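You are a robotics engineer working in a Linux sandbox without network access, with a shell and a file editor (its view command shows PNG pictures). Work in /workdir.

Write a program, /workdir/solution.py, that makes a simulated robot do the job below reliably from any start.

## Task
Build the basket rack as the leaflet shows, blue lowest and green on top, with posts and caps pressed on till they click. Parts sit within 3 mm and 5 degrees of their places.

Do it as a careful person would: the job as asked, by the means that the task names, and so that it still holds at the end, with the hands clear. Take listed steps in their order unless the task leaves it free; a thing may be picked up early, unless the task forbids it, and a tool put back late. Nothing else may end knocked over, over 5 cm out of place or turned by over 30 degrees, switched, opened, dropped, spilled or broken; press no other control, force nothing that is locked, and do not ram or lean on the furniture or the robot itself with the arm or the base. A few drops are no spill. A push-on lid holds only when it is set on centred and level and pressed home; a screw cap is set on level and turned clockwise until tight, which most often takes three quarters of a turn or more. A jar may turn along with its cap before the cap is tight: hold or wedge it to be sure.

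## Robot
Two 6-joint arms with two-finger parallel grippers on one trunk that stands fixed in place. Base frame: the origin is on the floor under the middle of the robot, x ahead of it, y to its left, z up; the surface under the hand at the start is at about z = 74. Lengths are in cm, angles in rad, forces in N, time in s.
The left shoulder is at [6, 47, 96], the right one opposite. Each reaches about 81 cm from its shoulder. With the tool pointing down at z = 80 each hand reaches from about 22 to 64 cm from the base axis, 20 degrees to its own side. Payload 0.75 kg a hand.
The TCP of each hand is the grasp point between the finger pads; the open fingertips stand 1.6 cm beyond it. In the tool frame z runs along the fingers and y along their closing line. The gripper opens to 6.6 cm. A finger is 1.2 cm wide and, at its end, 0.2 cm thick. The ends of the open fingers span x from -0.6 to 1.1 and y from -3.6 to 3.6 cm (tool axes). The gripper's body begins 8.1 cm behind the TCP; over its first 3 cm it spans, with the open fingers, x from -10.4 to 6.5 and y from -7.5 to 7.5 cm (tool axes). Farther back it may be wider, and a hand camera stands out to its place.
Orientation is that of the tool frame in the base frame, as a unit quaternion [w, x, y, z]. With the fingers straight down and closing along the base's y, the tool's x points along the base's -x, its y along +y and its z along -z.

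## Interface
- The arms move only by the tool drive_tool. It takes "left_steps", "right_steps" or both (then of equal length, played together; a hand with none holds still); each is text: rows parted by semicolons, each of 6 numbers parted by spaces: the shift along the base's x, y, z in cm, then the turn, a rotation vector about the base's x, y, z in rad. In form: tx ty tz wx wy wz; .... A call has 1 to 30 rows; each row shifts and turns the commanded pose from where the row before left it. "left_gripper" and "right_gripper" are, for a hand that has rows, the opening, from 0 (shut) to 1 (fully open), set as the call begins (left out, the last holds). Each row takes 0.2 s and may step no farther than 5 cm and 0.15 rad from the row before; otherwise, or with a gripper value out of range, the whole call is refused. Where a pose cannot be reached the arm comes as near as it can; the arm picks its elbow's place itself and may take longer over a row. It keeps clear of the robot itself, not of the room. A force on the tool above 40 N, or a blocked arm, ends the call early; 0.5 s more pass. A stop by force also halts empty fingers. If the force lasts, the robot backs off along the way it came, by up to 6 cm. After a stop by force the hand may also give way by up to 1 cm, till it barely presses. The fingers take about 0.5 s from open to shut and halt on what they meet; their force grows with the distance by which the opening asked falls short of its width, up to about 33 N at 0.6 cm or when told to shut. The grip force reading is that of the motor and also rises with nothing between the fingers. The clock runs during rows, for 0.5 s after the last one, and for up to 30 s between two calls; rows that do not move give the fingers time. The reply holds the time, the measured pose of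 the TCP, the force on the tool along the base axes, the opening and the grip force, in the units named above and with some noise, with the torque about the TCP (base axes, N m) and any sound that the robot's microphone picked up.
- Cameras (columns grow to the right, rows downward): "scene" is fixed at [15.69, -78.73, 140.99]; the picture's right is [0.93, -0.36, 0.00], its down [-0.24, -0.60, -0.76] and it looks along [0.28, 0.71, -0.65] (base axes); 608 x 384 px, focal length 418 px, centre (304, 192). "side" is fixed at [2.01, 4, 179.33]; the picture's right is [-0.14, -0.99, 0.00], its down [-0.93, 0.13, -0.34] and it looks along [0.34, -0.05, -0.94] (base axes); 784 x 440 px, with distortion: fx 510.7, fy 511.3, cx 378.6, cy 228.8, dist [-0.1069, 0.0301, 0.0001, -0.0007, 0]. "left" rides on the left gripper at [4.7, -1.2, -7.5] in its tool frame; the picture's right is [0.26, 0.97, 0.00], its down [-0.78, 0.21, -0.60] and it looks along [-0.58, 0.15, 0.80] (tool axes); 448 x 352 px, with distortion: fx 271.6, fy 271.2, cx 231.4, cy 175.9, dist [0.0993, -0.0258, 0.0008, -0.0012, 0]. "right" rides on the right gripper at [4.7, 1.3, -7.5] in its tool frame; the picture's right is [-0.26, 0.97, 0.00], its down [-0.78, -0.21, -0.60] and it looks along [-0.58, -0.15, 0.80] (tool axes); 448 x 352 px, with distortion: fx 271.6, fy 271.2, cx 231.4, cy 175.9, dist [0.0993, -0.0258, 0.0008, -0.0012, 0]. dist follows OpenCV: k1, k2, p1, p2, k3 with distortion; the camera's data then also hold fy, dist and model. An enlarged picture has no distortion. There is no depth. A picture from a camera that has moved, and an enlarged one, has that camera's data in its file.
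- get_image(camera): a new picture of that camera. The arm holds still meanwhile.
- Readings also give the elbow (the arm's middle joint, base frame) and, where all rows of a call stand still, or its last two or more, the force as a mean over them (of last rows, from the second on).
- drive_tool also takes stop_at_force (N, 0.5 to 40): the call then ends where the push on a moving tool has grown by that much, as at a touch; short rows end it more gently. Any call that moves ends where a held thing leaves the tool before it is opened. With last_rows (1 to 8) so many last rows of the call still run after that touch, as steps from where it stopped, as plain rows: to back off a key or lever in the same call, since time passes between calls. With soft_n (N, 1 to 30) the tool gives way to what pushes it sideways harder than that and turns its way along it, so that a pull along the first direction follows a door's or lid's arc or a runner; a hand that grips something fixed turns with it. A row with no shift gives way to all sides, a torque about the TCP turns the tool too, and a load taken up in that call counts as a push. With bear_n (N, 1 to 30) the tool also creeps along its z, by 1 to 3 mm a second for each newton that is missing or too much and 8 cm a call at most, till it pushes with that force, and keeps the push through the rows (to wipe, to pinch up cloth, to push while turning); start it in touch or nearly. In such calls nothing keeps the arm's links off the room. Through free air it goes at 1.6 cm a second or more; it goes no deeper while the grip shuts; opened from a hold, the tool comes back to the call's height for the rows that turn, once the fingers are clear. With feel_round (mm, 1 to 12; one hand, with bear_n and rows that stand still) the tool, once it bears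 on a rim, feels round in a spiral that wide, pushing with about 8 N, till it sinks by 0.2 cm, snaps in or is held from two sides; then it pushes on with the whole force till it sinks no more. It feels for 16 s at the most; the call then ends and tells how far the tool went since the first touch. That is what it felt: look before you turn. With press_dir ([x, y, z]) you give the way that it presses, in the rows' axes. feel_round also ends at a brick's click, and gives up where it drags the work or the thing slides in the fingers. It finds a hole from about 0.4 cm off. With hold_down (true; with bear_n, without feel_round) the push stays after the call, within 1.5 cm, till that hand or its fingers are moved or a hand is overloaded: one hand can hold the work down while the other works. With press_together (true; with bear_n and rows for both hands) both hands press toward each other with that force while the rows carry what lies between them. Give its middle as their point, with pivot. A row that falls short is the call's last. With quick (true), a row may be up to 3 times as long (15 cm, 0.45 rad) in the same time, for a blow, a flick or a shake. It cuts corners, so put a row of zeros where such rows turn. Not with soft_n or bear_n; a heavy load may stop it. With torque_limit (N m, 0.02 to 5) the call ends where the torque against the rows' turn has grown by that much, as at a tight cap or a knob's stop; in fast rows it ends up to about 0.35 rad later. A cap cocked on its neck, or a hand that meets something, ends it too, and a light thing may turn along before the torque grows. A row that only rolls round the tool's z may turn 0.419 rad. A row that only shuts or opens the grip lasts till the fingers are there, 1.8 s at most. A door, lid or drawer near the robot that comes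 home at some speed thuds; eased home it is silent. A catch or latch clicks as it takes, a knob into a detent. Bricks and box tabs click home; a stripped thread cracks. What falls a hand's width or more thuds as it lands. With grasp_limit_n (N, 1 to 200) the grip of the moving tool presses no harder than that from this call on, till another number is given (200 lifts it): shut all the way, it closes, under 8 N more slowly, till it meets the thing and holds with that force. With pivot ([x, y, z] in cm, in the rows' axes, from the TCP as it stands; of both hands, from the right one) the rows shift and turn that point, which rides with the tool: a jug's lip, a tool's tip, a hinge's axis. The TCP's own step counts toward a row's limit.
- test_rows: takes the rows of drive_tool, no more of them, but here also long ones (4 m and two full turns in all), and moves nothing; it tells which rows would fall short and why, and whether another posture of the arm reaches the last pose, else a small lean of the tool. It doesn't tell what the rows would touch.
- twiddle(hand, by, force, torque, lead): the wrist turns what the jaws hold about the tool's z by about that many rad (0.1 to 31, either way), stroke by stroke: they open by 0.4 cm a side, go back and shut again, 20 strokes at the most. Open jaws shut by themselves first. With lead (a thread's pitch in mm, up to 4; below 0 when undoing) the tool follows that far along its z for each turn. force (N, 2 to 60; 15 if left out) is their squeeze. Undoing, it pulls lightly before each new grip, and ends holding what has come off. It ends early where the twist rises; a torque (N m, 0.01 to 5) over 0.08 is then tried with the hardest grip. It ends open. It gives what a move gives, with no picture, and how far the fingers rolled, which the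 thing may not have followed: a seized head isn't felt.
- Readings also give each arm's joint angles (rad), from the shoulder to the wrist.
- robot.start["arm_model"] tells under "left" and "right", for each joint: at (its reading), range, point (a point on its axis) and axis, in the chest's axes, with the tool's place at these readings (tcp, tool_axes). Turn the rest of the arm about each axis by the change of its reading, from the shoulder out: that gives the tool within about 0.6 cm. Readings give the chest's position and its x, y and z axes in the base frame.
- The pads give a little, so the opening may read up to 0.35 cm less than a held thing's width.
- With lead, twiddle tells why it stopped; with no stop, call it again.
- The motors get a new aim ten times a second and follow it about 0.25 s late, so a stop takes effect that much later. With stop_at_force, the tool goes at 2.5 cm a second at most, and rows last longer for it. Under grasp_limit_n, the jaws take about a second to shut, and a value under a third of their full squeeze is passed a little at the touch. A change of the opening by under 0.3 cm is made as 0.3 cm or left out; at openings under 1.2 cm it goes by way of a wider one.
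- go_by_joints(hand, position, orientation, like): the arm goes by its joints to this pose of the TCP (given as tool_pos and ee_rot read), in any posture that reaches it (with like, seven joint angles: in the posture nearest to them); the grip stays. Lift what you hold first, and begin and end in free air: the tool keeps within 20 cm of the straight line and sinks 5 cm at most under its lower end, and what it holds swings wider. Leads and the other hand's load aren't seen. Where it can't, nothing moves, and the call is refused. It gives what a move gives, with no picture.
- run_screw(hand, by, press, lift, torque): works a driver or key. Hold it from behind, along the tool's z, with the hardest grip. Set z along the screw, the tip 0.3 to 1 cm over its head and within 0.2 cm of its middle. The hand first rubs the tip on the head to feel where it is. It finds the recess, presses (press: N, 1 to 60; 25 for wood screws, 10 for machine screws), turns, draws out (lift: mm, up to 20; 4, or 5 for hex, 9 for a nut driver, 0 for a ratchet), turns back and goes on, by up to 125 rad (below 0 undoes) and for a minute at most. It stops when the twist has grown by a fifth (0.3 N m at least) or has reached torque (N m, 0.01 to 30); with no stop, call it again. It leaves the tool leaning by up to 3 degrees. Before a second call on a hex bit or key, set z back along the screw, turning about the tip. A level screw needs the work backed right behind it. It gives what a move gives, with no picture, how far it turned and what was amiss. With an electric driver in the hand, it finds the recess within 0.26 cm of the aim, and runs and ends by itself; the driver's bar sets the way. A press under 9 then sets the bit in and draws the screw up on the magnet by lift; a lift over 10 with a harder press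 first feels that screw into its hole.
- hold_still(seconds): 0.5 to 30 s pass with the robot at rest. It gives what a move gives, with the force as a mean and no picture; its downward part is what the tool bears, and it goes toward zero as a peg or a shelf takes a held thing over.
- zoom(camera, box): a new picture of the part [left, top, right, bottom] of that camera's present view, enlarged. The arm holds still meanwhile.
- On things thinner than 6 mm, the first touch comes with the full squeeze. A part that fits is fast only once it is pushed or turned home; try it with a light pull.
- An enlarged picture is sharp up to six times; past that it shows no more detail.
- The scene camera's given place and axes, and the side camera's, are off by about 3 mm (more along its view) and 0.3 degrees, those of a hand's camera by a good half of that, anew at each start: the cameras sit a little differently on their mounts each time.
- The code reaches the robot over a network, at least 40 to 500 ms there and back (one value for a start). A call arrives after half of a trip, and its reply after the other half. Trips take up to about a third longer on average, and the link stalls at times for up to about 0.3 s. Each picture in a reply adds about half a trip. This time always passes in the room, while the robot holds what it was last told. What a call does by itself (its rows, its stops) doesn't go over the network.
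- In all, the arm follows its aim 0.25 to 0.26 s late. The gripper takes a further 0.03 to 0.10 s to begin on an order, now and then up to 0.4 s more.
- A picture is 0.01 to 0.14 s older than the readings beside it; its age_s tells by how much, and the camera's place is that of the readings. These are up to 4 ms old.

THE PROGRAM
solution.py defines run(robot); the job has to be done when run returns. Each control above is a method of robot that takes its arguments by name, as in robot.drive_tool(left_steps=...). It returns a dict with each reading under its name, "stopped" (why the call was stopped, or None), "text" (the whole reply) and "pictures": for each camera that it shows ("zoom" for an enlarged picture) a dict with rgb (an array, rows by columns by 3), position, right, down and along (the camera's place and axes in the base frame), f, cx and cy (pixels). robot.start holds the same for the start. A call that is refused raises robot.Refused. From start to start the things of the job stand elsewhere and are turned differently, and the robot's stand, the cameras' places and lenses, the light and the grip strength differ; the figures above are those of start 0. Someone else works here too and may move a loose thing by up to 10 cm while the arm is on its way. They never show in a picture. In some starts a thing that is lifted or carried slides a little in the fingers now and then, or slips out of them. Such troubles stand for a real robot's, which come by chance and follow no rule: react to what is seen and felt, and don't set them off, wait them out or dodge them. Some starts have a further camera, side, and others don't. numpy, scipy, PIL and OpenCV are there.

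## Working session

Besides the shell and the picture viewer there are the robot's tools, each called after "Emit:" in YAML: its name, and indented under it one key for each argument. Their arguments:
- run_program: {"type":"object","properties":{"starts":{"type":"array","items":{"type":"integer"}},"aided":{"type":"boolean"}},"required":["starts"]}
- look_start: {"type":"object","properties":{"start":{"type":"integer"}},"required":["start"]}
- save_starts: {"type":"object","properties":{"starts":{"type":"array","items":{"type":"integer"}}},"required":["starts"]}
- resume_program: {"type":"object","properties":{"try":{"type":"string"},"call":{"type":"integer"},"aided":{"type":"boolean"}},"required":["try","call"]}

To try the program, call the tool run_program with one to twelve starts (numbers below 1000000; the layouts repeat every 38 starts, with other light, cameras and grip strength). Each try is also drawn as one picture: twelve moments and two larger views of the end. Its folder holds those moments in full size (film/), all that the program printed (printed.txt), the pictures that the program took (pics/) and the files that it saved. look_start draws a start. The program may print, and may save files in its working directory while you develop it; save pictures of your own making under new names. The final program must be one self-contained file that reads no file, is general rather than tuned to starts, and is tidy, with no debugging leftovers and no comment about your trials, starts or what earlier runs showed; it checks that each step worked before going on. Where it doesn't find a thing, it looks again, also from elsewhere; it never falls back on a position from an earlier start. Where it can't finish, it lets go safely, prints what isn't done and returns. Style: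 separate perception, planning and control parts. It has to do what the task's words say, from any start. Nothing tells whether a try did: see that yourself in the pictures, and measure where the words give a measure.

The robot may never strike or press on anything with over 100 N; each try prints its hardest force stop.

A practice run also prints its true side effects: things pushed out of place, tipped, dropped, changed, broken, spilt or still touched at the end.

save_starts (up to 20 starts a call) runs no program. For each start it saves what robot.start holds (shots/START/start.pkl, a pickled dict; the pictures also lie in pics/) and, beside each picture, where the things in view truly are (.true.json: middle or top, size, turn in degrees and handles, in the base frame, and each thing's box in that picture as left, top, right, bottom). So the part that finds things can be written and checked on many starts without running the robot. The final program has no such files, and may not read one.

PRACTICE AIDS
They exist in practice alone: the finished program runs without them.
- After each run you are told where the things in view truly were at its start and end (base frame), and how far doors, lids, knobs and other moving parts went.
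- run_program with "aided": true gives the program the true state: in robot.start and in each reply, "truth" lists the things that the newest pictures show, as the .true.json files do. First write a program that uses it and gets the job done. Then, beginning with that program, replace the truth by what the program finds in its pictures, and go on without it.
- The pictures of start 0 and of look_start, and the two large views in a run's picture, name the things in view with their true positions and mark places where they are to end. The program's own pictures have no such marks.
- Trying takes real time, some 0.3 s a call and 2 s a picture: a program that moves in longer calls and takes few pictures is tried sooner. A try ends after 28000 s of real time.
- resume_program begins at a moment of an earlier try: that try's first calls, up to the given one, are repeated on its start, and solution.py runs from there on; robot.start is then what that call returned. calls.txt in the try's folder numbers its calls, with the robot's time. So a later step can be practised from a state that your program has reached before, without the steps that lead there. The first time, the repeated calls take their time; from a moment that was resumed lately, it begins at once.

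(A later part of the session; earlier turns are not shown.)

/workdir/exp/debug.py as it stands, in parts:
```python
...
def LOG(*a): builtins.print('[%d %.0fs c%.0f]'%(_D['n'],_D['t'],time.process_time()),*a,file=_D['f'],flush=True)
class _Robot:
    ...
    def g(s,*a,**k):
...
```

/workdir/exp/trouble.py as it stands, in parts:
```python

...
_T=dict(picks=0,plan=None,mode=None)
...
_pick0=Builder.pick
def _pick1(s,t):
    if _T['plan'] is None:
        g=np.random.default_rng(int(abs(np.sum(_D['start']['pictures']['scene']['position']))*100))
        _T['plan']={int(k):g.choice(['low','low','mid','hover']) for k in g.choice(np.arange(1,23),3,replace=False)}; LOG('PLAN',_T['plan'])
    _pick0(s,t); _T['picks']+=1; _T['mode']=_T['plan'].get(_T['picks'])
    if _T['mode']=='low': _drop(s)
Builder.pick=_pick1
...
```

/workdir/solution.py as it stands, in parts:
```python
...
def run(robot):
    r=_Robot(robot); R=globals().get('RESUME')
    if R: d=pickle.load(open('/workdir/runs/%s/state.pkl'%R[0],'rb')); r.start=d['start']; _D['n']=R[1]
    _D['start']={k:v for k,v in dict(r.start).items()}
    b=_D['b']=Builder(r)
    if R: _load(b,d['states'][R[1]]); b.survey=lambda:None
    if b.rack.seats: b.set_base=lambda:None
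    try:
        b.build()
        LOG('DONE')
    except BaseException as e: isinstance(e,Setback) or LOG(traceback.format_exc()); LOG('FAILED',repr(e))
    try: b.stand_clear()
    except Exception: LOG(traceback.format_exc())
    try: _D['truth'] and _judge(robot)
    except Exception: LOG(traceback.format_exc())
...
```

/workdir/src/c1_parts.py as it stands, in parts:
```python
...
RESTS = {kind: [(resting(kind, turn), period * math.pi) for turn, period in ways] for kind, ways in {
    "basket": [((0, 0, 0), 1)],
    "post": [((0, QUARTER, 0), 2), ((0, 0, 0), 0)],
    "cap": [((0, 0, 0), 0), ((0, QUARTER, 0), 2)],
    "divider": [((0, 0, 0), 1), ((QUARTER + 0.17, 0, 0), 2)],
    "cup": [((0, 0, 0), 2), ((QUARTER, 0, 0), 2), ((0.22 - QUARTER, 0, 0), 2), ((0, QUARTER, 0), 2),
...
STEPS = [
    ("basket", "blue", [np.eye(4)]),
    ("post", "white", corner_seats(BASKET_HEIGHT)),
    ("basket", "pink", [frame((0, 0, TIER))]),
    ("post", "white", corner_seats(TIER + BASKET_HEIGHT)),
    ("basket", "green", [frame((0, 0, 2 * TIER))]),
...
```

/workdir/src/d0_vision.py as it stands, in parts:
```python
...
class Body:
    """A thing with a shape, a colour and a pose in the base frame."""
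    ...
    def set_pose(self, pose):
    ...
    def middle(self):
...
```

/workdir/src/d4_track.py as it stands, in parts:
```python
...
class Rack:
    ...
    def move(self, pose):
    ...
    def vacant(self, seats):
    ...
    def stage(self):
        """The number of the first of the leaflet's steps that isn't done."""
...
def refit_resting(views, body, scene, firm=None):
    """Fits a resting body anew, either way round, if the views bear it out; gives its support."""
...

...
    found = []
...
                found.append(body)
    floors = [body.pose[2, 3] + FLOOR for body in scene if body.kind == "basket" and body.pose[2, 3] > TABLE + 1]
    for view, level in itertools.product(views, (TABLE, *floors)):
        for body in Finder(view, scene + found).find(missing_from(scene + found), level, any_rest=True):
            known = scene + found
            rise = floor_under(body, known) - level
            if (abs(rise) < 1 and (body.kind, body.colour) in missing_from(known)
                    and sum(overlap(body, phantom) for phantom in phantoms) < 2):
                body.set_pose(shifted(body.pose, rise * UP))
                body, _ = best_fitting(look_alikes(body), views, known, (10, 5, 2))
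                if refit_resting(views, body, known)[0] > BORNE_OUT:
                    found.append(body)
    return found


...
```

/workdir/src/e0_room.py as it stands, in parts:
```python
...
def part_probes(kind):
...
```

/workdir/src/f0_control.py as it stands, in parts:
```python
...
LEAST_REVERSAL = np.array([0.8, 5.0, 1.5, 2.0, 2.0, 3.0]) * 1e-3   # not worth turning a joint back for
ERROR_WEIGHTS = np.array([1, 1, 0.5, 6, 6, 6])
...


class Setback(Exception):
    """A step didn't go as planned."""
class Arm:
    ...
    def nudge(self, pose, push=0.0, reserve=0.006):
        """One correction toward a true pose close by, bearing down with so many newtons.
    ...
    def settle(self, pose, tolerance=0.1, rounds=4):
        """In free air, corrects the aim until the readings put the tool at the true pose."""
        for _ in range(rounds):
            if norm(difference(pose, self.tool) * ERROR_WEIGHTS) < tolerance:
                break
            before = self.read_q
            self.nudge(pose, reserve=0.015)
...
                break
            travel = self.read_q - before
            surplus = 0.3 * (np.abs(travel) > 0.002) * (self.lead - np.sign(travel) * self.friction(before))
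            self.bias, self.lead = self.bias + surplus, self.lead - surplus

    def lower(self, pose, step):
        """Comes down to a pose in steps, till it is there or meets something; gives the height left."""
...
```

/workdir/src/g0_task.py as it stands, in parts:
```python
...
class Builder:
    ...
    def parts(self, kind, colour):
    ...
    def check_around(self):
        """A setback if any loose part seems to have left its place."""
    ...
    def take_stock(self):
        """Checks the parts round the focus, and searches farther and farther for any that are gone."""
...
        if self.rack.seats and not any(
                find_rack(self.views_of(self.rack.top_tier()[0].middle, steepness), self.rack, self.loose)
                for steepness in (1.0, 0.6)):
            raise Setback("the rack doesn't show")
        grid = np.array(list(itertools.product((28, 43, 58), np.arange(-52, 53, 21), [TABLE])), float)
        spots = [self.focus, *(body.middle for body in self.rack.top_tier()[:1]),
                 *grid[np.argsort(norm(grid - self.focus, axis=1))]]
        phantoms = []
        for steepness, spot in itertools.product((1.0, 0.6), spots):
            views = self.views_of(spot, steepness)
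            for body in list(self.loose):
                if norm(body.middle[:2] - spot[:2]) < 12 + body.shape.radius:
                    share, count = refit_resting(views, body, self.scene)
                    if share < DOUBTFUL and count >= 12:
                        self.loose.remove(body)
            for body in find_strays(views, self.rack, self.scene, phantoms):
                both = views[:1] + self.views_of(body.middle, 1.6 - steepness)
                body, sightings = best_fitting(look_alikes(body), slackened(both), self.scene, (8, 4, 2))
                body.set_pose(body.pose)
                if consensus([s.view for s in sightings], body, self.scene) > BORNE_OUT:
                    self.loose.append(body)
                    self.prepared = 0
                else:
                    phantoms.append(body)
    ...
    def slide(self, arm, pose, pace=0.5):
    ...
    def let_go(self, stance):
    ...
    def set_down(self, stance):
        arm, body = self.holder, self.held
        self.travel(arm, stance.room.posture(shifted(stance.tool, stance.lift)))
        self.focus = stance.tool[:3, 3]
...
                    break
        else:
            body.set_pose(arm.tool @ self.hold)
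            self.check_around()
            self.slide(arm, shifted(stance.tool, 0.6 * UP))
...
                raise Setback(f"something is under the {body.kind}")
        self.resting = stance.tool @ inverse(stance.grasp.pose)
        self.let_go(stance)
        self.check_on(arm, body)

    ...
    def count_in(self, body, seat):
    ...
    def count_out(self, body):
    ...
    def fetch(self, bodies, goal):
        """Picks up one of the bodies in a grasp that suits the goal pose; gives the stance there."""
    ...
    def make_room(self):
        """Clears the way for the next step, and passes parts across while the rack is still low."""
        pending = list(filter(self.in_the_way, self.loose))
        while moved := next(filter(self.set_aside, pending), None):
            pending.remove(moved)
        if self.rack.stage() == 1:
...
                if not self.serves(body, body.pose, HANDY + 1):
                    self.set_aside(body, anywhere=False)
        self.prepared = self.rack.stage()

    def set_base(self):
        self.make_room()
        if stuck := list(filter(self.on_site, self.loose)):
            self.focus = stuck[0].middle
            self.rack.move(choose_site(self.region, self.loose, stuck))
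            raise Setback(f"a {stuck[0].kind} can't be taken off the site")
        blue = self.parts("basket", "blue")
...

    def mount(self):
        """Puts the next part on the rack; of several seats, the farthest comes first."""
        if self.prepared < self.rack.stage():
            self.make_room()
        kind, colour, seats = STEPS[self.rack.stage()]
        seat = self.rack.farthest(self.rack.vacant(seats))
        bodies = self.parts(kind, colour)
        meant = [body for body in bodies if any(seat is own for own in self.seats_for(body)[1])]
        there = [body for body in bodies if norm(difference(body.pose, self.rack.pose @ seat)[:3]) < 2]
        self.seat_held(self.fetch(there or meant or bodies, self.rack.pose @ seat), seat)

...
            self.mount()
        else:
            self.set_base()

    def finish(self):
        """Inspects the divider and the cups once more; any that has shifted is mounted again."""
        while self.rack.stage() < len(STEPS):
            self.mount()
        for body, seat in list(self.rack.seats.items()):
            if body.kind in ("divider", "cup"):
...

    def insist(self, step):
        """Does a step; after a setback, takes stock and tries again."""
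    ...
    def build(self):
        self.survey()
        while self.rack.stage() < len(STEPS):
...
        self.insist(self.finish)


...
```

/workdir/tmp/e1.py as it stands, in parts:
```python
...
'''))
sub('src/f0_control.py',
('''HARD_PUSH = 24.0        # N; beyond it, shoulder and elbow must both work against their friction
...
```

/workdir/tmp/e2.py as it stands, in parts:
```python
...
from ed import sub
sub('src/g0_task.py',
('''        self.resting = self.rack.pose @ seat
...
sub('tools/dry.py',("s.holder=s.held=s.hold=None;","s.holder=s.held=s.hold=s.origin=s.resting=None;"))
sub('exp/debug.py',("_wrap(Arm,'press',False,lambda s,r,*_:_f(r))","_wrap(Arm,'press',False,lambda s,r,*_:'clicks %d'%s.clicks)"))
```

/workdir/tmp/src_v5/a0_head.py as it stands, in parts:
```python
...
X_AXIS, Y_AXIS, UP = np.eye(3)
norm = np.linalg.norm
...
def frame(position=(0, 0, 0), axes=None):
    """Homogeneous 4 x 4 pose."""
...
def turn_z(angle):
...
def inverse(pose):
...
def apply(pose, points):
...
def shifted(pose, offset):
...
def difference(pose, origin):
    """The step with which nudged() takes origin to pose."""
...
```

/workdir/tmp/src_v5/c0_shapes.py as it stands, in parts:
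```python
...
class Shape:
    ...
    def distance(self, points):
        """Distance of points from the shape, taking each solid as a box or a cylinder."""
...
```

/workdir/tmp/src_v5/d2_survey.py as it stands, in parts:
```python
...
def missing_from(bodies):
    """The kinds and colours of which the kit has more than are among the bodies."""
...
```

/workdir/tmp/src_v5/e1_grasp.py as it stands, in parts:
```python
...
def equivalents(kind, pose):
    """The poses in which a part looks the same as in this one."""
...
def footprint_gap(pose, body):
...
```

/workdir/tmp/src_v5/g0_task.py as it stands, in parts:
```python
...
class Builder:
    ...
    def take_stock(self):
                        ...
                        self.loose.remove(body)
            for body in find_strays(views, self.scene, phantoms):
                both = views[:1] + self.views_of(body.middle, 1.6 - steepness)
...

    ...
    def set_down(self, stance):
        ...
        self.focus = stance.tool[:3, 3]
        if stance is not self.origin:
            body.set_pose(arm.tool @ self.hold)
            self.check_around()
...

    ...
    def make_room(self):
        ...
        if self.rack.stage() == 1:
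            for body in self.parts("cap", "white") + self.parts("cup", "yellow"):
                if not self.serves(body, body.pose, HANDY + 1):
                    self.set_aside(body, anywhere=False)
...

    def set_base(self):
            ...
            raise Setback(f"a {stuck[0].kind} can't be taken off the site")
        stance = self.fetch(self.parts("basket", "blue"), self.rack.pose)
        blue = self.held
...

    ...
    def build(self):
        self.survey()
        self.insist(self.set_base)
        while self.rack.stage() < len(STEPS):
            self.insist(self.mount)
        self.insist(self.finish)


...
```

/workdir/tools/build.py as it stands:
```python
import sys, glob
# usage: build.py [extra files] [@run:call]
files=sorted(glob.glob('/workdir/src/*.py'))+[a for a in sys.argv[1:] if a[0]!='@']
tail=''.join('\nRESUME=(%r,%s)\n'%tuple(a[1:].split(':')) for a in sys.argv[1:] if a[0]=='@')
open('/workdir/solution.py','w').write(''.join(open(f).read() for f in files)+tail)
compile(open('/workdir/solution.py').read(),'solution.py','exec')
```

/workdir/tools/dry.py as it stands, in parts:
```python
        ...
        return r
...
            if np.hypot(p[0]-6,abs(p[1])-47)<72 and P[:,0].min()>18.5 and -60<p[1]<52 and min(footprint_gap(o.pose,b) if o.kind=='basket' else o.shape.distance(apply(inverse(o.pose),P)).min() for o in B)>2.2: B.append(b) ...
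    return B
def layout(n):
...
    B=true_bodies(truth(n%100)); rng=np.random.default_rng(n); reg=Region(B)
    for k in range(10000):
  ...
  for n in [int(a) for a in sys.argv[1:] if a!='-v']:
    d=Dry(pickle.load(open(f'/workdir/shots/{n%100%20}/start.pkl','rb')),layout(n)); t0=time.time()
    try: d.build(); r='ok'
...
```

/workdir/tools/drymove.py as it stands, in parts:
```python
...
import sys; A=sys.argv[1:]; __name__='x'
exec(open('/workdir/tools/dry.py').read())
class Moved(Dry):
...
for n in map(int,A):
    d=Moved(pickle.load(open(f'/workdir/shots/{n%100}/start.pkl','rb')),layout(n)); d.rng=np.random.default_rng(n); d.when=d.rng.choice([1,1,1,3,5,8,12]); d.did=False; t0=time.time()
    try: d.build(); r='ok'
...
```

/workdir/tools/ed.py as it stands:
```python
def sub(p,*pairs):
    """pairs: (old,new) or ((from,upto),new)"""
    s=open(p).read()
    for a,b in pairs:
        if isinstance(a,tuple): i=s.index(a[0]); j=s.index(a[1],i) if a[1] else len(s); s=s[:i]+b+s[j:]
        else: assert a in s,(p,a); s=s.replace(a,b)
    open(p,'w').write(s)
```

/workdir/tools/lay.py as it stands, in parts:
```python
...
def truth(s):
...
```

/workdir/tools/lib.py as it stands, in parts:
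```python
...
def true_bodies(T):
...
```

```bash
cd /workdir && cat > tmp/e4.py <<'E'
import sys; sys.path.insert(0,'tools')
from ed import sub
sub('src/d4_track.py',
(('''def find_strays''','''    floors = '''),'''def find_strays(views, rack, scene, phantoms):
    """Parts that the scene lacks: in the next vacant seats, or in any rest on the table or in a basket."""
    found = []
    for kind, colour, seats in STEPS[rack.stage():][:1]:
        for body in (Body(kind, colour, rack.pose @ seat) for seat in rack.vacant(seats)):
            if (kind, colour) in missing_from(scene + found) and refit_resting(views, body, scene)[0] > 0.7:
                found.append(body)
'''))
sub('src/f0_control.py',
('''            self.nudge(pose, reserve=0.015)
''','''            self.nudge(pose, reserve=0.015)
            if norm(self.force) > CONTACT_FORCE:
                break
'''),
('''ERROR_WEIGHTS = np.array([1, 1, 0.5, 6, 6, 6])
''','''ERROR_WEIGHTS = np.array([1, 1, 0.5, 6, 6, 6])
CONTACT_FORCE = 22.0    # N; more than the joints' friction feigns
'''))
sub('src/g0_task.py',
('find_strays(views, self.scene, phantoms)','find_strays(views, self.rack, self.scene, phantoms)'),
('''        if self.rack.seats and not any(
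''','''        if len(self.rack.seats) == 1:       # the bare blue basket is as easily moved as any loose part
            self.count_out(*self.rack.seats)
        if self.rack.seats and not any(
'''),
(('''        if stance is not self.origin:
            body.set_pose''','''        self.let_go(stance)
        self.check_on'''),'''        if stance is self.origin:           # after a setback, anything may be in the way
            for share in np.linspace(0.8, 0, 5):
                if arm.lower(shifted(stance.tool, share * stance.lift), 1.5) > 0.8:
                    break
        else:
            body.set_pose(arm.tool @ self.hold)
            self.check_around()
            self.slide(arm, shifted(stance.tool, 0.6 * UP))
            if arm.lower(stance.tool, 0.6) > 0.8:
                raise Setback(f"something is under the {body.kind}")
        self.resting = stance.tool @ inverse(stance.grasp.pose)
'''),
('''self.parts("cap", "white") + self.parts("cup", "yellow"):
                if not''','''[body for body in self.loose if body.kind in ("cap", "divider", "cup")]:
                if not'''),
(('''        stance = self.fetch(self.parts("basket"''','''    def mount'''),'''        blue = self.parts("basket", "blue")
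        if not any(norm(difference(pose, self.rack.pose) * ERROR_WEIGHTS) < 1.5
                   for body in blue for pose in equivalents(body.kind, body.pose)):
            self.set_down(self.fetch(blue, self.rack.pose))
        self.rack.move(blue[0].pose)
        self.count_in(blue[0], np.eye(4))

'''),
('''    def finish(self):''','''    def advance(self):
        if self.rack.seats:
            self.mount()
        else:
            self.set_base()

    def finish(self):'''),
('''        self.insist(self.set_base)
''',''),
('self.insist(self.mount)','self.insist(self.advance)'))
sub('exp/debug.py',('''    if b.rack.seats: b.set_base=lambda:None
''',''))
sub('tools/dry.py',('''    if b.rack.seats: b.set_base=lambda:None
''',''),
('''def layout(n):
''','''def scatter(n):
    rng=np.random.default_rng(n); B=[b for b in true_bodies(truth(n%20)) if b.kind=='basket']; y0=np.mean([b.middle[1] for b in true_bodies(truth(n%20))])
    for kind,col,side in [('divider','yellow',0),('cup','yellow',1),('cup','yellow',-1)]+[('post','white',s) for s in (1,-1)]*4+[('cap','white',s) for s in (1,-1)]*2:
        for k in range(9999):
            p=np.array([rng.uniform(22,44 if rng.random()<.8 else 68),y0+(side*rng.uniform(5,32 if kind=='cap' else 50) if side else rng.uniform(-15,15)),74])
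            b=Body(kind,col,frame(p)@turn_z(rng.uniform(0,6.28))@RESTS[kind][0][0]); P=apply(b.pose,part_probes(kind)[:,:3])
            if np.hypot(p[0]-6,abs(p[1])-47)<72 and P[:,0].min()>18.5 and -60<p[1]<52 and min(footprint_gap(o.pose,b) if o.kind=='basket' else o.shape.distance(apply(inverse(o.pose),P)).min() for o in B)>2.2: B.append(b); break
    return B
def layout(n):
    if n>=1000: return scatter(n)
'''),
("{n%100}/start.pkl","{n%100%20}/start.pkl"))
E
python tmp/e4.py; grep -n "stage() == 1" -A4 src/g0_task.py; cat > tools/many.sh <<'E'
#!/bin/bash
# many.sh from to out
seq $1 $2 | xargs -P2 -I{} sh -c 'timeout 240 python /workdir/tools/dry.py {} || echo {} TIMEOUT' > $3
E
chmod +x tools/many.sh; timeout 570 tools/many.sh 1000 1039 tmp/d1.txt; grep -c " ok " tmp/d1.txt; grep -v " ok " tmp/d1.txt | cut -c1-500; grep " ok " tmp/d1.txt | awk '{print $3}' | tr '\n' ' '
```

```text
510:        if self.rack.stage() == 1:
511-            for body in [body for body in self.loose if body.kind in ("cap", "divider", "cup")]:
512-                if not self.serves(body, body.pose, HANDY + 1):
513-                    self.set_aside(body, anywhere=False)
514-        self.prepared = self.rack.stage()
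40
19s 24s 14s 18s 17s 23s 30s 17s 15s 24s 22s 25s 18s 17s 23s 13s 18s 17s 22s 16s 22s 15s 25s 19s 29s 22s 32s 22s 28s 30s 20s 18s 16s 22s 26s 20s 22s 26s 21s 29s 
```

```bash
cd /workdir && cat > tmp/e5.py <<'E'
import sys; sys.path.insert(0,'tools')
from ed import sub
sub('exp/trouble.py',
(("        _T['plan']={int","    if _T['mode']=='low'"),"""        _T['plan']={('cap',int(g.integers(1,5))):g.choice(['low','low','low','hover']),('cup',int(g.integers(1,3))):'low',('basket',int(g.integers(1,5))):'low',('post',int(g.integers(1,25))):'hover'}; LOG('PLAN',_T['plan']); _T['n']=collections.Counter()
    _pick0(s,t); k=s.held.kind; _T['n'][k]+=1; _T['mode']=_T['plan'].get((k,_T['n'][k]))
"""))
E
python tmp/e5.py; python tools/build.py exp/debug.py exp/trouble.py && python tools/smoke.py && rm -rf tmp/src_v6 && cp -r src tmp/src_v6
```

```text
[4 0s c0] PRINT Setback: the right arm refused: stub
undefined: set()
```

Emit:
run_program:
  starts: [50,51,52,53,54,55,56,57,76,77,78,85]
  aided: true

```text
start 50: the program ran to its end; ended at 1452 s after 1063 calls; force stops 0; side effects: none; picture: runs/019_start50/film.png
truly, at the start (base frame, cm): rack basket middle [56.6, 12.0, 76.8], turned 6.0 degrees; rack basket middle [59.0, 38.1, 76.8], turned 81.0 degrees; rack basket middle [56.7, -25.0, 76.8], turned -88.0 degrees; basket divider middle [30.3, 1.9, 76.0], turned -79.0 degrees; hook-on cup middle [31.6, 28.5, 76.5], turned -180.0 degrees; hook-on cup middle [40.4, -5.1, 76.5], turned 115.0 degrees; rack post middle [39.3, 36.0, 75.0], turned 157.0 degrees; rack post middle [44.3, 49.3, 75.0], turned 92.0 degrees; rack post middle [34.7, 46.0, 75.0], turned 96.0 degrees; rack post middle [36.0, 16.2, 75.0], turned -43.0 degrees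; rack post middle [33.0, -18.2, 75.0], turned -10.0 degrees; rack post middle [54.2, -4.0, 75.0], turned 29.0 degrees; rack post middle [41.9, -21.4, 75.0], turned 151.0 degrees; rack post middle [29.9, -24.3, 75.0], turned -73.0 degrees; corner cap middle [38.7, 26.4, 75.2], turned 127.0 degrees; corner cap middle [41.7, 9.0, 75.2], turned 118.0 degrees
truly, at the end (base frame, cm): rack basket middle [36.3, 0.4, 76.9], turned -87.0 degrees; rack basket middle [36.3, 0.5, 88.4], turned 93.0 degrees; rack basket middle [36.3, 0.5, 99.9], turned -87.0 degrees; basket divider middle [36.3, 0.5, 99.4], turned -177.0 degrees; hook-on cup middle [35.6, 11.9, 99.3], turned -177.0 degrees; hook-on cup middle [36.7, -10.9, 99.3], turned 3.0 degrees; rack post middle [42.2, 10.2, 94.1], turned 63.0 degrees; rack post middle [42.2, 10.1, 82.6], turned 63.0 degrees; rack post middle [29.4, 9.5, 82.6], turned 63.0 degrees; rack post middle [29.4, 9.6, 94.1], turned 75.0 degrees; rack post middle [30.4, -9.3, 82.6], turned -70.0 degrees; rack post middle [43.1, -8.6, 94.1], turned 165.0 degrees; rack post middle [43.1, -8.7, 82.6], turned -73.0 degrees; rack post middle [30.4, -9.2, 94.1], turned 165.0 degrees; corner cap middle [42.2, 10.2, 102.7], turned -49.0 degrees; corner cap middle [29.4, 9.6, 102.7], turned -68.0 degrees

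start 51: the program ran to its end; ended at 1980 s after 1249 calls; force stops 0; side effects: none; picture: runs/019_start51/film.png
truly, at the start (base frame, cm): rack basket middle [49.7, -3.8, 76.8], turned 86.0 degrees; rack basket middle [48.5, 26.4, 76.8], turned 90.0 degrees; rack basket middle [57.7, -38.0, 76.8], turned 57.0 degrees; basket divider middle [22.9, -1.6, 76.0], turned -80.0 degrees; hook-on cup middle [34.0, 22.0, 76.5], turned -80.0 degrees; hook-on cup middle [34.3, -26.7, 76.5], turned -145.0 degrees; rack post middle [29.1, -12.1, 75.0], turned -118.0 degrees; rack post middle [36.0, 31.2, 75.0], turned -84.0 degrees; rack post middle [34.9, 11.6, 75.0], turned 136.0 degrees; rack post middle [28.8, 39.5, 75.0], turned 121.0 degrees; rack post middle [33.2, -54.4, 75.0], turned -17.0 degrees; rack post middle [34.8, -1.0, 75.0], turned 21.0 degrees; rack post middle [55.5, -20.5, 75.0], turned 61.0 degrees; rack post middle [37.8, -45.0, 75.0], turned 131.0 degrees; corner cap middle [27.2, 16.8, 75.2], turned 17.0 degrees; corner cap middle [35.2, -17.2, 75.2], turned 79.0 degrees
truly, at the end (base frame, cm): rack basket middle [36.2, -2.9, 76.9], turned 83.0 degrees; rack basket middle [36.2, -3.0, 88.4], turned 83.0 degrees; rack basket middle [36.2, -3.0, 99.9], turned 83.0 degrees; basket divider middle [36.3, -3.1, 99.4], turned -7.0 degrees; hook-on cup middle [37.8, 8.3, 99.3], turned 173.0 degrees; hook-on cup middle [34.9, -14.4, 99.3], turned -7.0 degrees; rack post middle [41.3, -13.1, 94.1], turned -55.0 degrees; rack post middle [31.1, 7.2, 82.6], turned 33.0 degrees; rack post middle [43.8, 5.6, 82.6], turned -169.0 degrees; rack post middle [43.8, 5.5, 94.1], turned 69.0 degrees; rack post middle [28.6, -11.5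, 94.1], turned 143.0 degrees; rack post middle [41.3, -13.1, 82.6], turned -43.0 degrees; rack post middle [31.1, 7.2, 94.1], turned -156.0 degrees; rack post middle [28.6, -11.4, 82.6], turned -38.0 degrees; corner cap middle [28.7, -11.5, 102.7], turned 110.0 degrees; corner cap middle [41.4, -13.2, 102.7], turned 103.0 degrees

start 52: the program ran to its end; ended at 1177 s after 1062 calls; force stops 0; side effects: none; picture: runs/019_start52/film.png
truly, at the start (base frame, cm): rack basket middle [56.1, 11.9, 76.8], turned 178.0 degrees; rack basket middle [54.8, 43.9, 76.8], turned 152.0 degrees; rack basket middle [69.4, -27.5, 76.8], turned 91.0 degrees; basket divider middle [36.9, 20.8, 76.0], turned 149.0 degrees; hook-on cup middle [35.5, 30.3, 76.5], turned 116.0 degrees; hook-on cup middle [31.9, -14.4, 76.5], turned -19.0 degrees; rack post middle [37.8, -5.2, 75.0], turned 74.0 degrees; rack post middle [30.2, 3.8, 75.0], turned 162.0 degrees; rack post middle [35.3, 12.6, 75.0], turned 26.0 degrees; rack post middle [57.4, 24.8, 75.0], turned -82.0 degrees; rack post middle [45.0, -19.3, 75.0], turned -97.0 degrees; rack post middle [61.6, -4.5, 75.0], turned 10.0 degrees; rack post middle [32.4, -31.6, 75.0], turned -45.0 degrees; rack post middle [44.5, -3.0, 75.0], turned -118.0 degrees; corner cap middle [42.1, 13.4, 75.2], turned 174.0 degrees; corner cap middle [52.9, -9.1, 75.2], turned -25.0 degrees
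truly, at the end (base frame, cm): rack basket middle [36.3, 1.2, 76.9], turned 79.0 degrees; rack basket middle [36.2, 1.3, 88.4], turned 79.0 degrees; rack basket middle [36.3, 1.3, 99.9], turned 79.0 degrees; basket divider middle [36.3, 1.3, 99.4], turned -11.0 degrees; hook-on cup middle [38.5, 12.5, 99.3], turned 169.0 degrees; hook-on cup middle [34.1, -10.0, 99.3], turned -11.0 degrees; rack post middle [28.1, -6.7, 94.1], turned -60.0 degrees; rack post middle [28.2, -6.8, 82.6], turned -112.0 degrees; rack post middle [44.4, 9.2, 82.6], turned 74.0 degrees; rack post middle [44.3, 9.3, 94.1], turned 64.0 degrees; rack post middle [31.8, 11.7, 82.6], turned -72.0 degrees; rack post middle [31.8, 11.7, 94.1], turned -83.0 degrees; rack post middle [40.7, -9.2, 94.1], turned -57.0 degrees; rack post middle [40.7, -9.2, 82.6], turned -54.0 degrees; corner cap middle [44.3, 9.3, 102.7], turned -161.0 degrees; corner cap middle [28.2, -6.7, 102.7], turned 41.0 degrees

start 53: the program ran to its end; ended at 1162 s after 994 calls; force stops 0; side effects: none; picture: runs/019_start53/film.png
truly, at the start (base frame, cm): rack basket middle [51.2, -5.5, 76.8], turned -89.0 degrees; rack basket middle [54.1, 22.8, 76.8], turned 92.0 degrees; rack basket middle [61.0, -42.7, 76.8], turned 63.0 degrees; basket divider middle [34.3, -8.9, 76.0], turned 7.0 degrees; hook-on cup middle [32.1, 33.7, 76.5], turned -86.0 degrees; hook-on cup middle [40.7, -37.0, 76.5], turned 135.0 degrees; rack post middle [49.0, 37.3, 75.0], turned 165.0 degrees; rack post middle [35.5, -1.2, 75.0], turned -179.0 degrees; rack post middle [39.8, 24.2, 75.0], turned -154.0 degrees; rack post middle [31.6, 19.3, 75.0], turned -107.0 degrees; rack post middle [39.6, -16.0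, 75.0], turned 104.0 degrees; rack post middle [35.3, -51.4, 75.0], turned 36.0 degrees; rack post middle [42.6, -49.2, 75.0], turned -88.0 degrees; rack post middle [59.7, -20.5, 75.0], turned 162.0 degrees; corner cap middle [46.6, -20.9, 75.2], turned -175.0 degrees; corner cap middle [27.3, 1.8, 75.2], turned -110.0 degrees
truly, at the end (base frame, cm): rack basket middle [37.4, 1.2, 76.9], turned -91.0 degrees; rack basket middle [37.4, 1.1, 88.4], turned 89.0 degrees; rack basket middle [37.4, 1.2, 99.9], turned 89.0 degrees; basket divider middle [37.3, 1.2, 99.4], turned 179.0 degrees; hook-on cup middle [37.6, 12.6, 99.3], turned 179.0 degrees; hook-on cup middle [37.2, -10.3, 99.3], turned -1.0 degrees; rack post middle [43.9, 10.4, 94.1], turned 74.0 degrees; rack post middle [43.6, -8.4, 94.1], turned -71.0 degrees; rack post middle [44.0, 10.4, 82.6], turned 91.0 degrees; rack post middle [31.2, 10.7, 82.6], turned 60.0 degrees; rack post middle [31.2, 10.6, 94.1], turned -125.0 degrees; rack post middle [30.8, -8.2, 94.1], turned -61.0 degrees; rack post middle [30.8, -8.1, 82.6], turned -62.0 degrees; rack post middle [43.6, -8.4, 82.6], turned 149.0 degrees; corner cap middle [30.8, -8.1, 102.7], turned -160.0 degrees; corner cap middle [31.1, 10.7, 102.7], turned -150.0 degrees

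start 54: the program ran to its end; ended at 1181 s after 983 calls; force stops 0; side effects: none; picture: runs/019_start54/film.png
truly, at the start (base frame, cm): rack basket middle [55.0, -3.6, 76.8], turned -134.0 degrees; rack basket middle [53.1, 33.1, 76.8], turned 4.0 degrees; rack basket middle [62.4, -33.3, 76.8], turned -96.0 degrees; basket divider middle [30.1, -1.4, 76.0], turned -86.0 degrees; hook-on cup middle [31.6, 25.0, 76.5], turned -155.0 degrees; hook-on cup middle [47.5, -28.1, 76.5], turned 179.0 degrees; rack post middle [37.1, 36.9, 75.0], turned 93.0 degrees; rack post middle [38.1, -3.3, 75.0], turned -134.0 degrees; rack post middle [50.8, 14.2, 75.0], turned -162.0 degrees; rack post middle [60.1, 14.2, 75.0], turned -128.0 degrees; rack post middle [30.8, -32.6, 75.0], turned 169.0 degrees; rack post middle [44.8, -49.4, 75.0], turned 18.0 degrees; rack post middle [32.1, -22.1, 75.0], turned 61.0 degrees; rack post middle [34.4, -37.5, 75.0], turned -85.0 degrees; corner cap middle [31.5, -14.6, 75.2], turned 59.0 degrees; corner cap middle [28.4, 35.9, 75.2], turned 62.0 degrees
truly, at the end (base frame, cm): rack basket middle [35.8, -2.1, 76.9], turned -90.0 degrees; rack basket middle [35.8, -2.1, 88.4], turned -90.0 degrees; rack basket middle [35.8, -2.2, 99.9], turned -90.0 degrees; basket divider middle [35.9, -2.2, 99.4], turned 180.0 degrees; hook-on cup middle [35.9, 9.3, 99.3], turned 180.0 degrees; hook-on cup middle [35.8, -13.6, 99.3], turned 0.0 degrees; rack post middle [42.2, 7.3, 82.6], turned -150.0 degrees; rack post middle [42.2, -11.5, 82.6], turned -95.0 degrees; rack post middle [29.4, 7.4, 82.6], turned 37.0 degrees; rack post middle [29.4, 7.3, 94.1], turned -2.0 degrees; rack post middle [29.4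, -11.4, 82.6], turned -72.0 degrees; rack post middle [29.4, -11.5, 94.1], turned 150.0 degrees; rack post middle [42.2, 7.3, 94.1], turned -71.0 degrees; rack post middle [42.2, -11.5, 94.1], turned -71.0 degrees; corner cap middle [42.2, -11.6, 102.7], turned 66.0 degrees; corner cap middle [42.2, 7.2, 102.7], turned -127.0 degrees

start 55: the program ran to its end; ended at 1572 s after 1133 calls; force stops 0; side effects: none; picture: runs/019_start55/film.png
truly, at the start (base frame, cm): rack basket middle [49.3, -1.1, 76.8], turned -149.0 degrees; rack basket middle [54.4, 23.8, 76.8], turned -85.0 degrees; rack basket middle [52.7, -24.4, 76.8], turned 15.0 degrees; basket divider middle [26.8, 9.2, 76.0], turned -44.0 degrees; hook-on cup middle [30.3, 18.9, 76.5], turned -94.0 degrees; hook-on cup middle [30.2, -54.6, 76.5], turned 122.0 degrees; rack post middle [38.4, 17.8, 75.0], turned -79.0 degrees; rack post middle [29.2, -11.1, 75.0], turned 156.0 degrees; rack post middle [29.3, 27.3, 75.0], turned -26.0 degrees; rack post middle [33.6, 39.2, 75.0], turned -135.0 degrees; rack post middle [36.5, -32.9, 75.0], turned 71.0 degrees; rack post middle [25.9, -18.2, 75.0], turned -152.0 degrees; rack post middle [29.8, -34.2, 75.0], turned 19.0 degrees; rack post middle [35.5, -24.0, 75.0], turned -28.0 degrees; corner cap middle [27.1, -2.1, 75.2], turned -98.0 degrees; corner cap middle [22.4, -25.0, 75.2], turned -101.0 degrees
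truly, at the end (base frame, cm): rack basket middle [40.2, -0.3, 76.9], turned -101.0 degrees; rack basket middle [40.3, -0.3, 88.4], turned -101.0 degrees; rack basket middle [40.3, -0.2, 99.9], turned 79.0 degrees; basket divider middle [40.3, -0.2, 99.4], turned -11.0 degrees; hook-on cup middle [42.6, 11.0, 99.3], turned 169.0 degrees; hook-on cup middle [38.1, -11.4, 99.3], turned -11.0 degrees; rack post middle [35.7, 10.2, 82.6], turned -131.0 degrees; rack post middle [44.7, -10.7, 82.6], turned 166.0 degrees; rack post middle [35.8, 10.2, 94.1], turned -136.0 degrees; rack post middle [48.3, 7.7, 82.6], turned 110.0 degrees; rack post middle [32.1, -8.3, 82.6], turned -72.0 degrees; rack post middle [48.4, 7.7, 94.1], turned -136.0 degrees; rack post middle [32.2, -8.2, 94.1], turned 154.0 degrees; rack post middle [44.8, -10.7, 94.1], turned -72.0 degrees; corner cap middle [48.4, 7.8, 102.7], turned -11.0 degrees; corner cap middle [35.8, 10.3, 102.7], turned -132.0 degrees

start 56: the program ran to its end; ended at 1819 s after 1291 calls; force stops 0; side effects: none; picture: runs/019_start56/film.png
truly, at the start (base frame, cm): rack basket middle [49.2, 6.5, 76.8], turned -111.0 degrees; rack basket middle [51.8, 33.5, 76.8], turned -88.0 degrees; rack basket middle [59.4, -29.9, 76.8], turned 119.0 degrees; basket divider middle [35.0, -18.9, 76.0], turned 162.0 degrees; hook-on cup middle [29.1, 8.3, 76.5], turned -117.0 degrees; hook-on cup middle [40.6, -32.1, 76.5], turned 158.0 degrees; rack post middle [26.4, 28.6, 75.0], turned 142.0 degrees; rack post middle [33.4, 35.2, 75.0], turned 11.0 degrees; rack post middle [36.4, 26.7, 75.0], turned -59.0 degrees; rack post middle [32.0, 16.2, 75.0], turned -40.0 degrees; rack post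 middle [64.2, -10.0, 75.0], turned 119.0 degrees; rack post middle [28.9, -39.4, 75.0], turned -95.0 degrees; rack post middle [26.3, -33.6, 75.0], turned 16.0 degrees; rack post middle [43.8, -45.3, 75.0], turned 98.0 degrees; corner cap middle [25.0, 19.0, 75.2], turned -75.0 degrees; corner cap middle [38.9, -12.3, 75.2], turned 53.0 degrees
truly, at the end (base frame, cm): rack basket middle [32.8, -0.6, 76.9], turned -80.0 degrees; rack basket middle [32.7, -0.6, 88.4], turned -80.0 degrees; rack basket middle [32.7, -0.6, 99.9], turned 100.0 degrees; basket divider middle [32.6, -0.6, 99.4], turned 10.0 degrees; hook-on cup middle [30.7, 10.7, 99.3], turned -170.0 degrees; hook-on cup middle [34.8, -11.9, 99.3], turned 10.0 degrees; rack post middle [24.8, 7.5, 94.1], turned 70.0 degrees; rack post middle [24.8, 7.5, 82.6], turned 71.0 degrees; rack post middle [37.4, 9.8, 94.1], turned -140.0 degrees; rack post middle [37.4, 9.8, 82.6], turned 51.0 degrees; rack post middle [40.7, -8.7, 94.1], turned -79.0 degrees; rack post middle [28.1, -11.0, 82.6], turned -31.0 degrees; rack post middle [28.1, -11.0, 94.1], turned -40.0 degrees; rack post middle [40.7, -8.7, 82.6], turned -80.0 degrees; corner cap middle [37.3, 9.8, 102.7], turned 2.0 degrees; corner cap middle [28.0, -11.0, 102.7], turned 144.0 degrees

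start 57: the program ran to its end; ended at 1472 s after 926 calls; force stops 0; side effects: none; picture: runs/019_start57/film.png
truly, at the start (base frame, cm): rack basket middle [50.0, -0.5, 76.8], turned 0.0 degrees; rack basket middle [54.1, 35.0, 76.8], turned 102.0 degrees; rack basket middle [57.5, -27.2, 76.8], turned -8.0 degrees; basket divider middle [29.1, -12.1, 76.0], turned -78.0 degrees; hook-on cup middle [36.5, 22.2, 76.5], turned 122.0 degrees; hook-on cup middle [39.3, -37.4, 76.5], turned -107.0 degrees; rack post middle [34.7, 32.3, 75.0], turned 152.0 degrees; rack post middle [48.0, 14.4, 75.0], turned 61.0 degrees; rack post middle [32.7, 42.0, 75.0], turned -71.0 degrees; rack post middle [44.6, 50.9, 75.0], turned -148.0 degrees; rack post middle [26.1, -44.5, 75.0], turned -40.0 degrees; rack post middle [34.3, -5.5, 75.0], turned 99.0 degrees; rack post middle [37.5, -21.6, 75.0], turned -175.0 degrees; rack post middle [30.0, -34.7, 75.0], turned 55.0 degrees; corner cap middle [57.8, 11.8, 75.2], turned -156.0 degrees; corner cap middle [24.9, 34.7, 75.2], turned -136.0 degrees
truly, at the end (base frame, cm): rack basket middle [37.4, 1.8, 76.9], turned -78.0 degrees; rack basket middle [37.4, 1.9, 88.4], turned 102.0 degrees; rack basket middle [37.4, 1.9, 99.9], turned 102.0 degrees; basket divider middle [37.3, 1.9, 99.4], turned -168.0 degrees; hook-on cup middle [34.9, 13.1, 99.3], turned -168.0 degrees; hook-on cup middle [39.7, -9.3, 99.3], turned 12.0 degrees; rack post middle [29.1, 9.7, 94.1], turned 72.0 degrees; rack post middle [41.6, 12.4, 82.6], turned 88.0 degrees; rack post middle [29.1, 9.7, 82.6], turned 87.0 degrees; rack post middle [41.6, 12.4, 94.1], turned 57.0 degrees; rack post middle [45.6, -6.0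, 94.1], turned -170.0 degrees; rack post middle [33.1, -8.7, 82.6], turned -38.0 degrees; rack post middle [45.6, -6.0, 82.6], turned -91.0 degrees; rack post middle [33.1, -8.7, 94.1], turned 148.0 degrees; corner cap middle [29.1, 9.7, 102.7], turned -50.0 degrees; corner cap middle [41.6, 12.4, 102.7], turned -45.0 degrees

start 76: the program ran to its end; ended at 1082 s after 978 calls; force stops 0; side effects: none; picture: runs/019_start76/film.png
truly, at the start (base frame, cm): rack basket middle [51.9, -7.0, 76.8], turned -88.0 degrees; rack basket middle [53.3, 21.3, 76.8], turned -87.0 degrees; rack basket middle [53.6, -30.4, 76.8], turned -180.0 degrees; basket divider middle [33.0, 8.3, 76.0], turned -176.0 degrees; hook-on cup middle [32.4, 22.0, 76.5], turned 3.0 degrees; hook-on cup middle [25.9, -25.5, 76.5], turned 12.0 degrees; rack post middle [37.3, 1.2, 75.0], turned -141.0 degrees; rack post middle [46.4, 38.3, 75.0], turned 58.0 degrees; rack post middle [28.6, -13.1, 75.0], turned 75.0 degrees; rack post middle [25.7, 32.7, 75.0], turned 153.0 degrees; rack post middle [31.5, -43.4, 75.0], turned -22.0 degrees; rack post middle [42.3, -42.6, 75.0], turned 163.0 degrees; rack post middle [36.7, -23.5, 75.0], turned -70.0 degrees; rack post middle [30.2, -34.5, 75.0], turned -123.0 degrees; corner cap middle [38.8, 19.8, 75.2], turned 121.0 degrees; corner cap middle [37.2, -10.3, 75.2], turned 150.0 degrees
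truly, at the end (base frame, cm): rack basket middle [37.5, 3.3, 76.9], turned -92.0 degrees; rack basket middle [37.5, 3.4, 88.4], turned -92.0 degrees; rack basket middle [37.5, 3.4, 99.9], turned -92.0 degrees; basket divider middle [37.5, 3.5, 99.4], turned 178.0 degrees; hook-on cup middle [37.9, 14.9, 99.3], turned 178.0 degrees; hook-on cup middle [37.1, -8.0, 99.3], turned -2.0 degrees; rack post middle [44.2, 12.5, 94.1], turned 53.0 degrees; rack post middle [44.2, 12.4, 82.6], turned 58.0 degrees; rack post middle [43.5, -6.3, 82.6], turned -76.0 degrees; rack post middle [31.4, 13.0, 94.1], turned 58.0 degrees; rack post middle [30.7, -5.9, 82.6], turned -31.0 degrees; rack post middle [43.5, -6.3, 94.1], turned -62.0 degrees; rack post middle [31.4, 12.9, 82.6], turned -55.0 degrees; rack post middle [30.7, -5.8, 94.1], turned -63.0 degrees; corner cap middle [44.2, 12.6, 102.7], turned -49.0 degrees; corner cap middle [30.7, -5.7, 102.7], turned 169.0 degrees

start 77: the program ran to its end; ended at 1318 s after 1075 calls; force stops 0; side effects: none; picture: runs/019_start77/film.png
truly, at the start (base frame, cm): rack basket middle [48.3, 11.0, 76.8], turned -109.0 degrees; rack basket middle [52.9, 37.7, 76.8], turned 94.0 degrees; rack basket middle [54.0, -15.0, 76.8], turned 83.0 degrees; basket divider middle [30.6, 10.8, 76.0], turned -119.0 degrees; hook-on cup middle [38.3, 33.5, 76.5], turned 167.0 degrees; hook-on cup middle [27.7, -24.0, 76.5], turned 180.0 degrees; rack post middle [25.0, 19.9, 75.0], turned 174.0 degrees; rack post middle [39.0, 48.1, 75.0], turned -136.0 degrees; rack post middle [30.9, 29.0, 75.0], turned -82.0 degrees; rack post middle [23.7, 27.3, 75.0], turned 112.0 degrees; rack post middle [26.9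, -35.5, 75.0], turned -99.0 degrees; rack post middle [49.8, -41.3, 75.0], turned -109.0 degrees; rack post middle [33.9, -42.4, 75.0], turned -109.0 degrees; rack post middle [34.8, -18.1, 75.0], turned 5.0 degrees; corner cap middle [36.8, -9.9, 75.2], turned 22.0 degrees; corner cap middle [23.6, -16.8, 75.2], turned 8.0 degrees
truly, at the end (base frame, cm): rack basket middle [33.7, 3.3, 76.9], turned 91.0 degrees; rack basket middle [33.7, 3.3, 88.4], turned 91.0 degrees; rack basket middle [33.6, 3.3, 99.9], turned 91.0 degrees; basket divider middle [33.6, 3.3, 99.4], turned 1.0 degrees; hook-on cup middle [33.5, 14.7, 99.3], turned -179.0 degrees; hook-on cup middle [33.7, -8.2, 99.3], turned 1.0 degrees; rack post middle [39.9, 12.8, 94.1], turned 71.0 degrees; rack post middle [27.1, 12.6, 82.6], turned 30.0 degrees; rack post middle [27.1, 12.6, 94.1], turned 68.0 degrees; rack post middle [27.4, -6.2, 94.1], turned -45.0 degrees; rack post middle [40.3, -5.9, 82.6], turned 152.0 degrees; rack post middle [27.5, -6.2, 82.6], turned -57.0 degrees; rack post middle [40.2, -6.0, 94.1], turned -60.0 degrees; corner cap middle [39.9, 12.8, 102.7], turned -63.0 degrees; corner cap middle [27.1, 12.6, 102.7], turned -84.0 degrees; corner cap middle [27.4, -6.2, 102.7], turned 95.0 degrees

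start 78: the program ran to its end; ended at 1093 s after 1020 calls; force stops 0; side effects: none; picture: runs/019_start78/film.png
truly, at the start (base frame, cm): rack basket middle [56.8, -14.3, 76.8], turned -3.0 degrees; rack basket middle [52.8, 9.2, 76.8], turned -10.0 degrees; rack basket middle [66.5, -47.2, 76.8], turned 173.0 degrees; basket divider middle [31.2, -12.5, 76.0], turned -65.0 degrees; hook-on cup middle [31.6, 19.5, 76.5], turned -172.0 degrees; hook-on cup middle [32.5, -50.7, 76.5], turned -89.0 degrees; rack post middle [41.7, -13.2, 75.0], turned 103.0 degrees; rack post middle [37.4, 6.2, 75.0], turned 87.0 degrees; rack post middle [29.9, 31.7, 75.0], turned -36.0 degrees; rack post middle [39.7, 28.4, 75.0], turned -85.0 degrees; rack post middle [62.8, -30.9, 75.0], turned 142.0 degrees; rack post middle [44.5, -46.3, 75.0], turned 3.0 degrees; rack post middle [34.0, -41.6, 75.0], turned 128.0 degrees; rack post middle [36.2, -59.4, 75.0], turned -56.0 degrees; corner cap middle [30.7, -25.1, 75.2], turned -10.0 degrees; corner cap middle [36.4, -23.2, 75.2], turned -115.0 degrees
truly, at the end (base frame, cm): rack basket middle [31.4, 3.6, 76.9], turned 89.0 degrees; rack basket middle [31.4, 3.7, 88.4], turned -91.0 degrees; rack basket middle [31.4, 3.8, 99.9], turned -91.0 degrees; basket divider middle [31.4, 3.8, 99.4], turned -1.0 degrees; hook-on cup middle [31.6, 15.2, 99.3], turned 179.0 degrees; hook-on cup middle [31.2, -7.7, 99.3], turned -1.0 degrees; rack post middle [25.2, 13.2, 94.1], turned -138.0 degrees; rack post middle [25.1, 13.1, 82.6], turned 80.0 degrees; rack post middle [37.7, -5.8, 82.6], turned -46.0 degrees; rack post middle [24.9, -5.6, 94.1], turned 166.0 degrees; rack post middle [24.9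, -5.7, 82.6], turned -61.0 degrees; rack post middle [37.7, -5.8, 94.1], turned -46.0 degrees; corner cap middle [25.2, 13.2, 102.7], turned 168.0 degrees; corner cap middle [38.0, 13.1, 102.7], turned -157.0 degrees; corner cap middle [24.9, -5.6, 102.7], turned -127.0 degrees; corner cap middle [37.7, -5.7, 102.7], turned 112.0 degrees

start 85: the program ran to its end; ended at 1179 s after 853 calls; force stops 1, the hardest at 43 N; side effects: none; picture: runs/019_start85/film.png
truly, at the start (base frame, cm): rack basket middle [42.4, -0.1, 76.8], turned -180.0 degrees; rack basket middle [45.6, 34.3, 76.8], turned -95.0 degrees; rack basket middle [50.5, -32.5, 76.8], turned -81.0 degrees; basket divider middle [25.0, 16.8, 76.0], turned 1.0 degrees; hook-on cup middle [25.6, 46.7, 76.5], turned 124.0 degrees; hook-on cup middle [20.8, -21.8, 76.5], turned -170.0 degrees; rack post middle [52.8, 19.7, 75.0], turned -1.0 degrees; rack post middle [38.1, 17.2, 75.0], turned 149.0 degrees; rack post middle [30.7, 33.5, 75.0], turned -131.0 degrees; rack post middle [23.1, 30.7, 75.0], turned 90.0 degrees; rack post middle [23.0, -8.2, 75.0], turned 92.0 degrees; rack post middle [45.5, -15.3, 75.0], turned 132.0 degrees; rack post middle [32.4, -25.4, 75.0], turned -134.0 degrees; rack post middle [26.9, -40.5, 75.0], turned -48.0 degrees; corner cap middle [34.0, -15.3, 75.2], turned -174.0 degrees; corner cap middle [22.4, 0.6, 75.2], turned -58.0 degrees
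truly, at the end (base frame, cm): rack basket middle [31.6, 15.5, 78.1], turned 34.0 degrees; rack basket middle [45.7, 34.7, 76.9], turned -97.0 degrees; rack basket middle [50.5, -32.5, 76.8], turned -81.0 degrees; basket divider middle [40.1, 48.5, 76.0], turned 0.0 degrees; hook-on cup middle [25.6, 46.7, 76.5], turned 124.0 degrees; hook-on cup middle [20.8, -21.8, 76.5], turned -170.0 degrees; rack post middle [52.8, 19.7, 75.0], turned -1.0 degrees; rack post middle [39.2, 21.1, 75.0], turned -105.0 degrees; rack post middle [42.4, 15.1, 84.9], turned -30.0 degrees; rack post middle [23.1, 30.7, 75.0], turned 90.0 degrees; rack post middle [27.0, 4.6, 82.7], turned -53.0 degrees; rack post middle [45.5, -15.3, 75.0], turned 132.0 degrees; rack post middle [32.4, -25.4, 75.0], turned -134.0 degrees; rack post middle [26.9, -40.5, 75.0], turned -48.0 degrees; corner cap middle [34.0, -15.3, 75.2], turned -174.0 degrees; corner cap middle [38.8, -19.0, 75.2], turned 164.0 degrees
```

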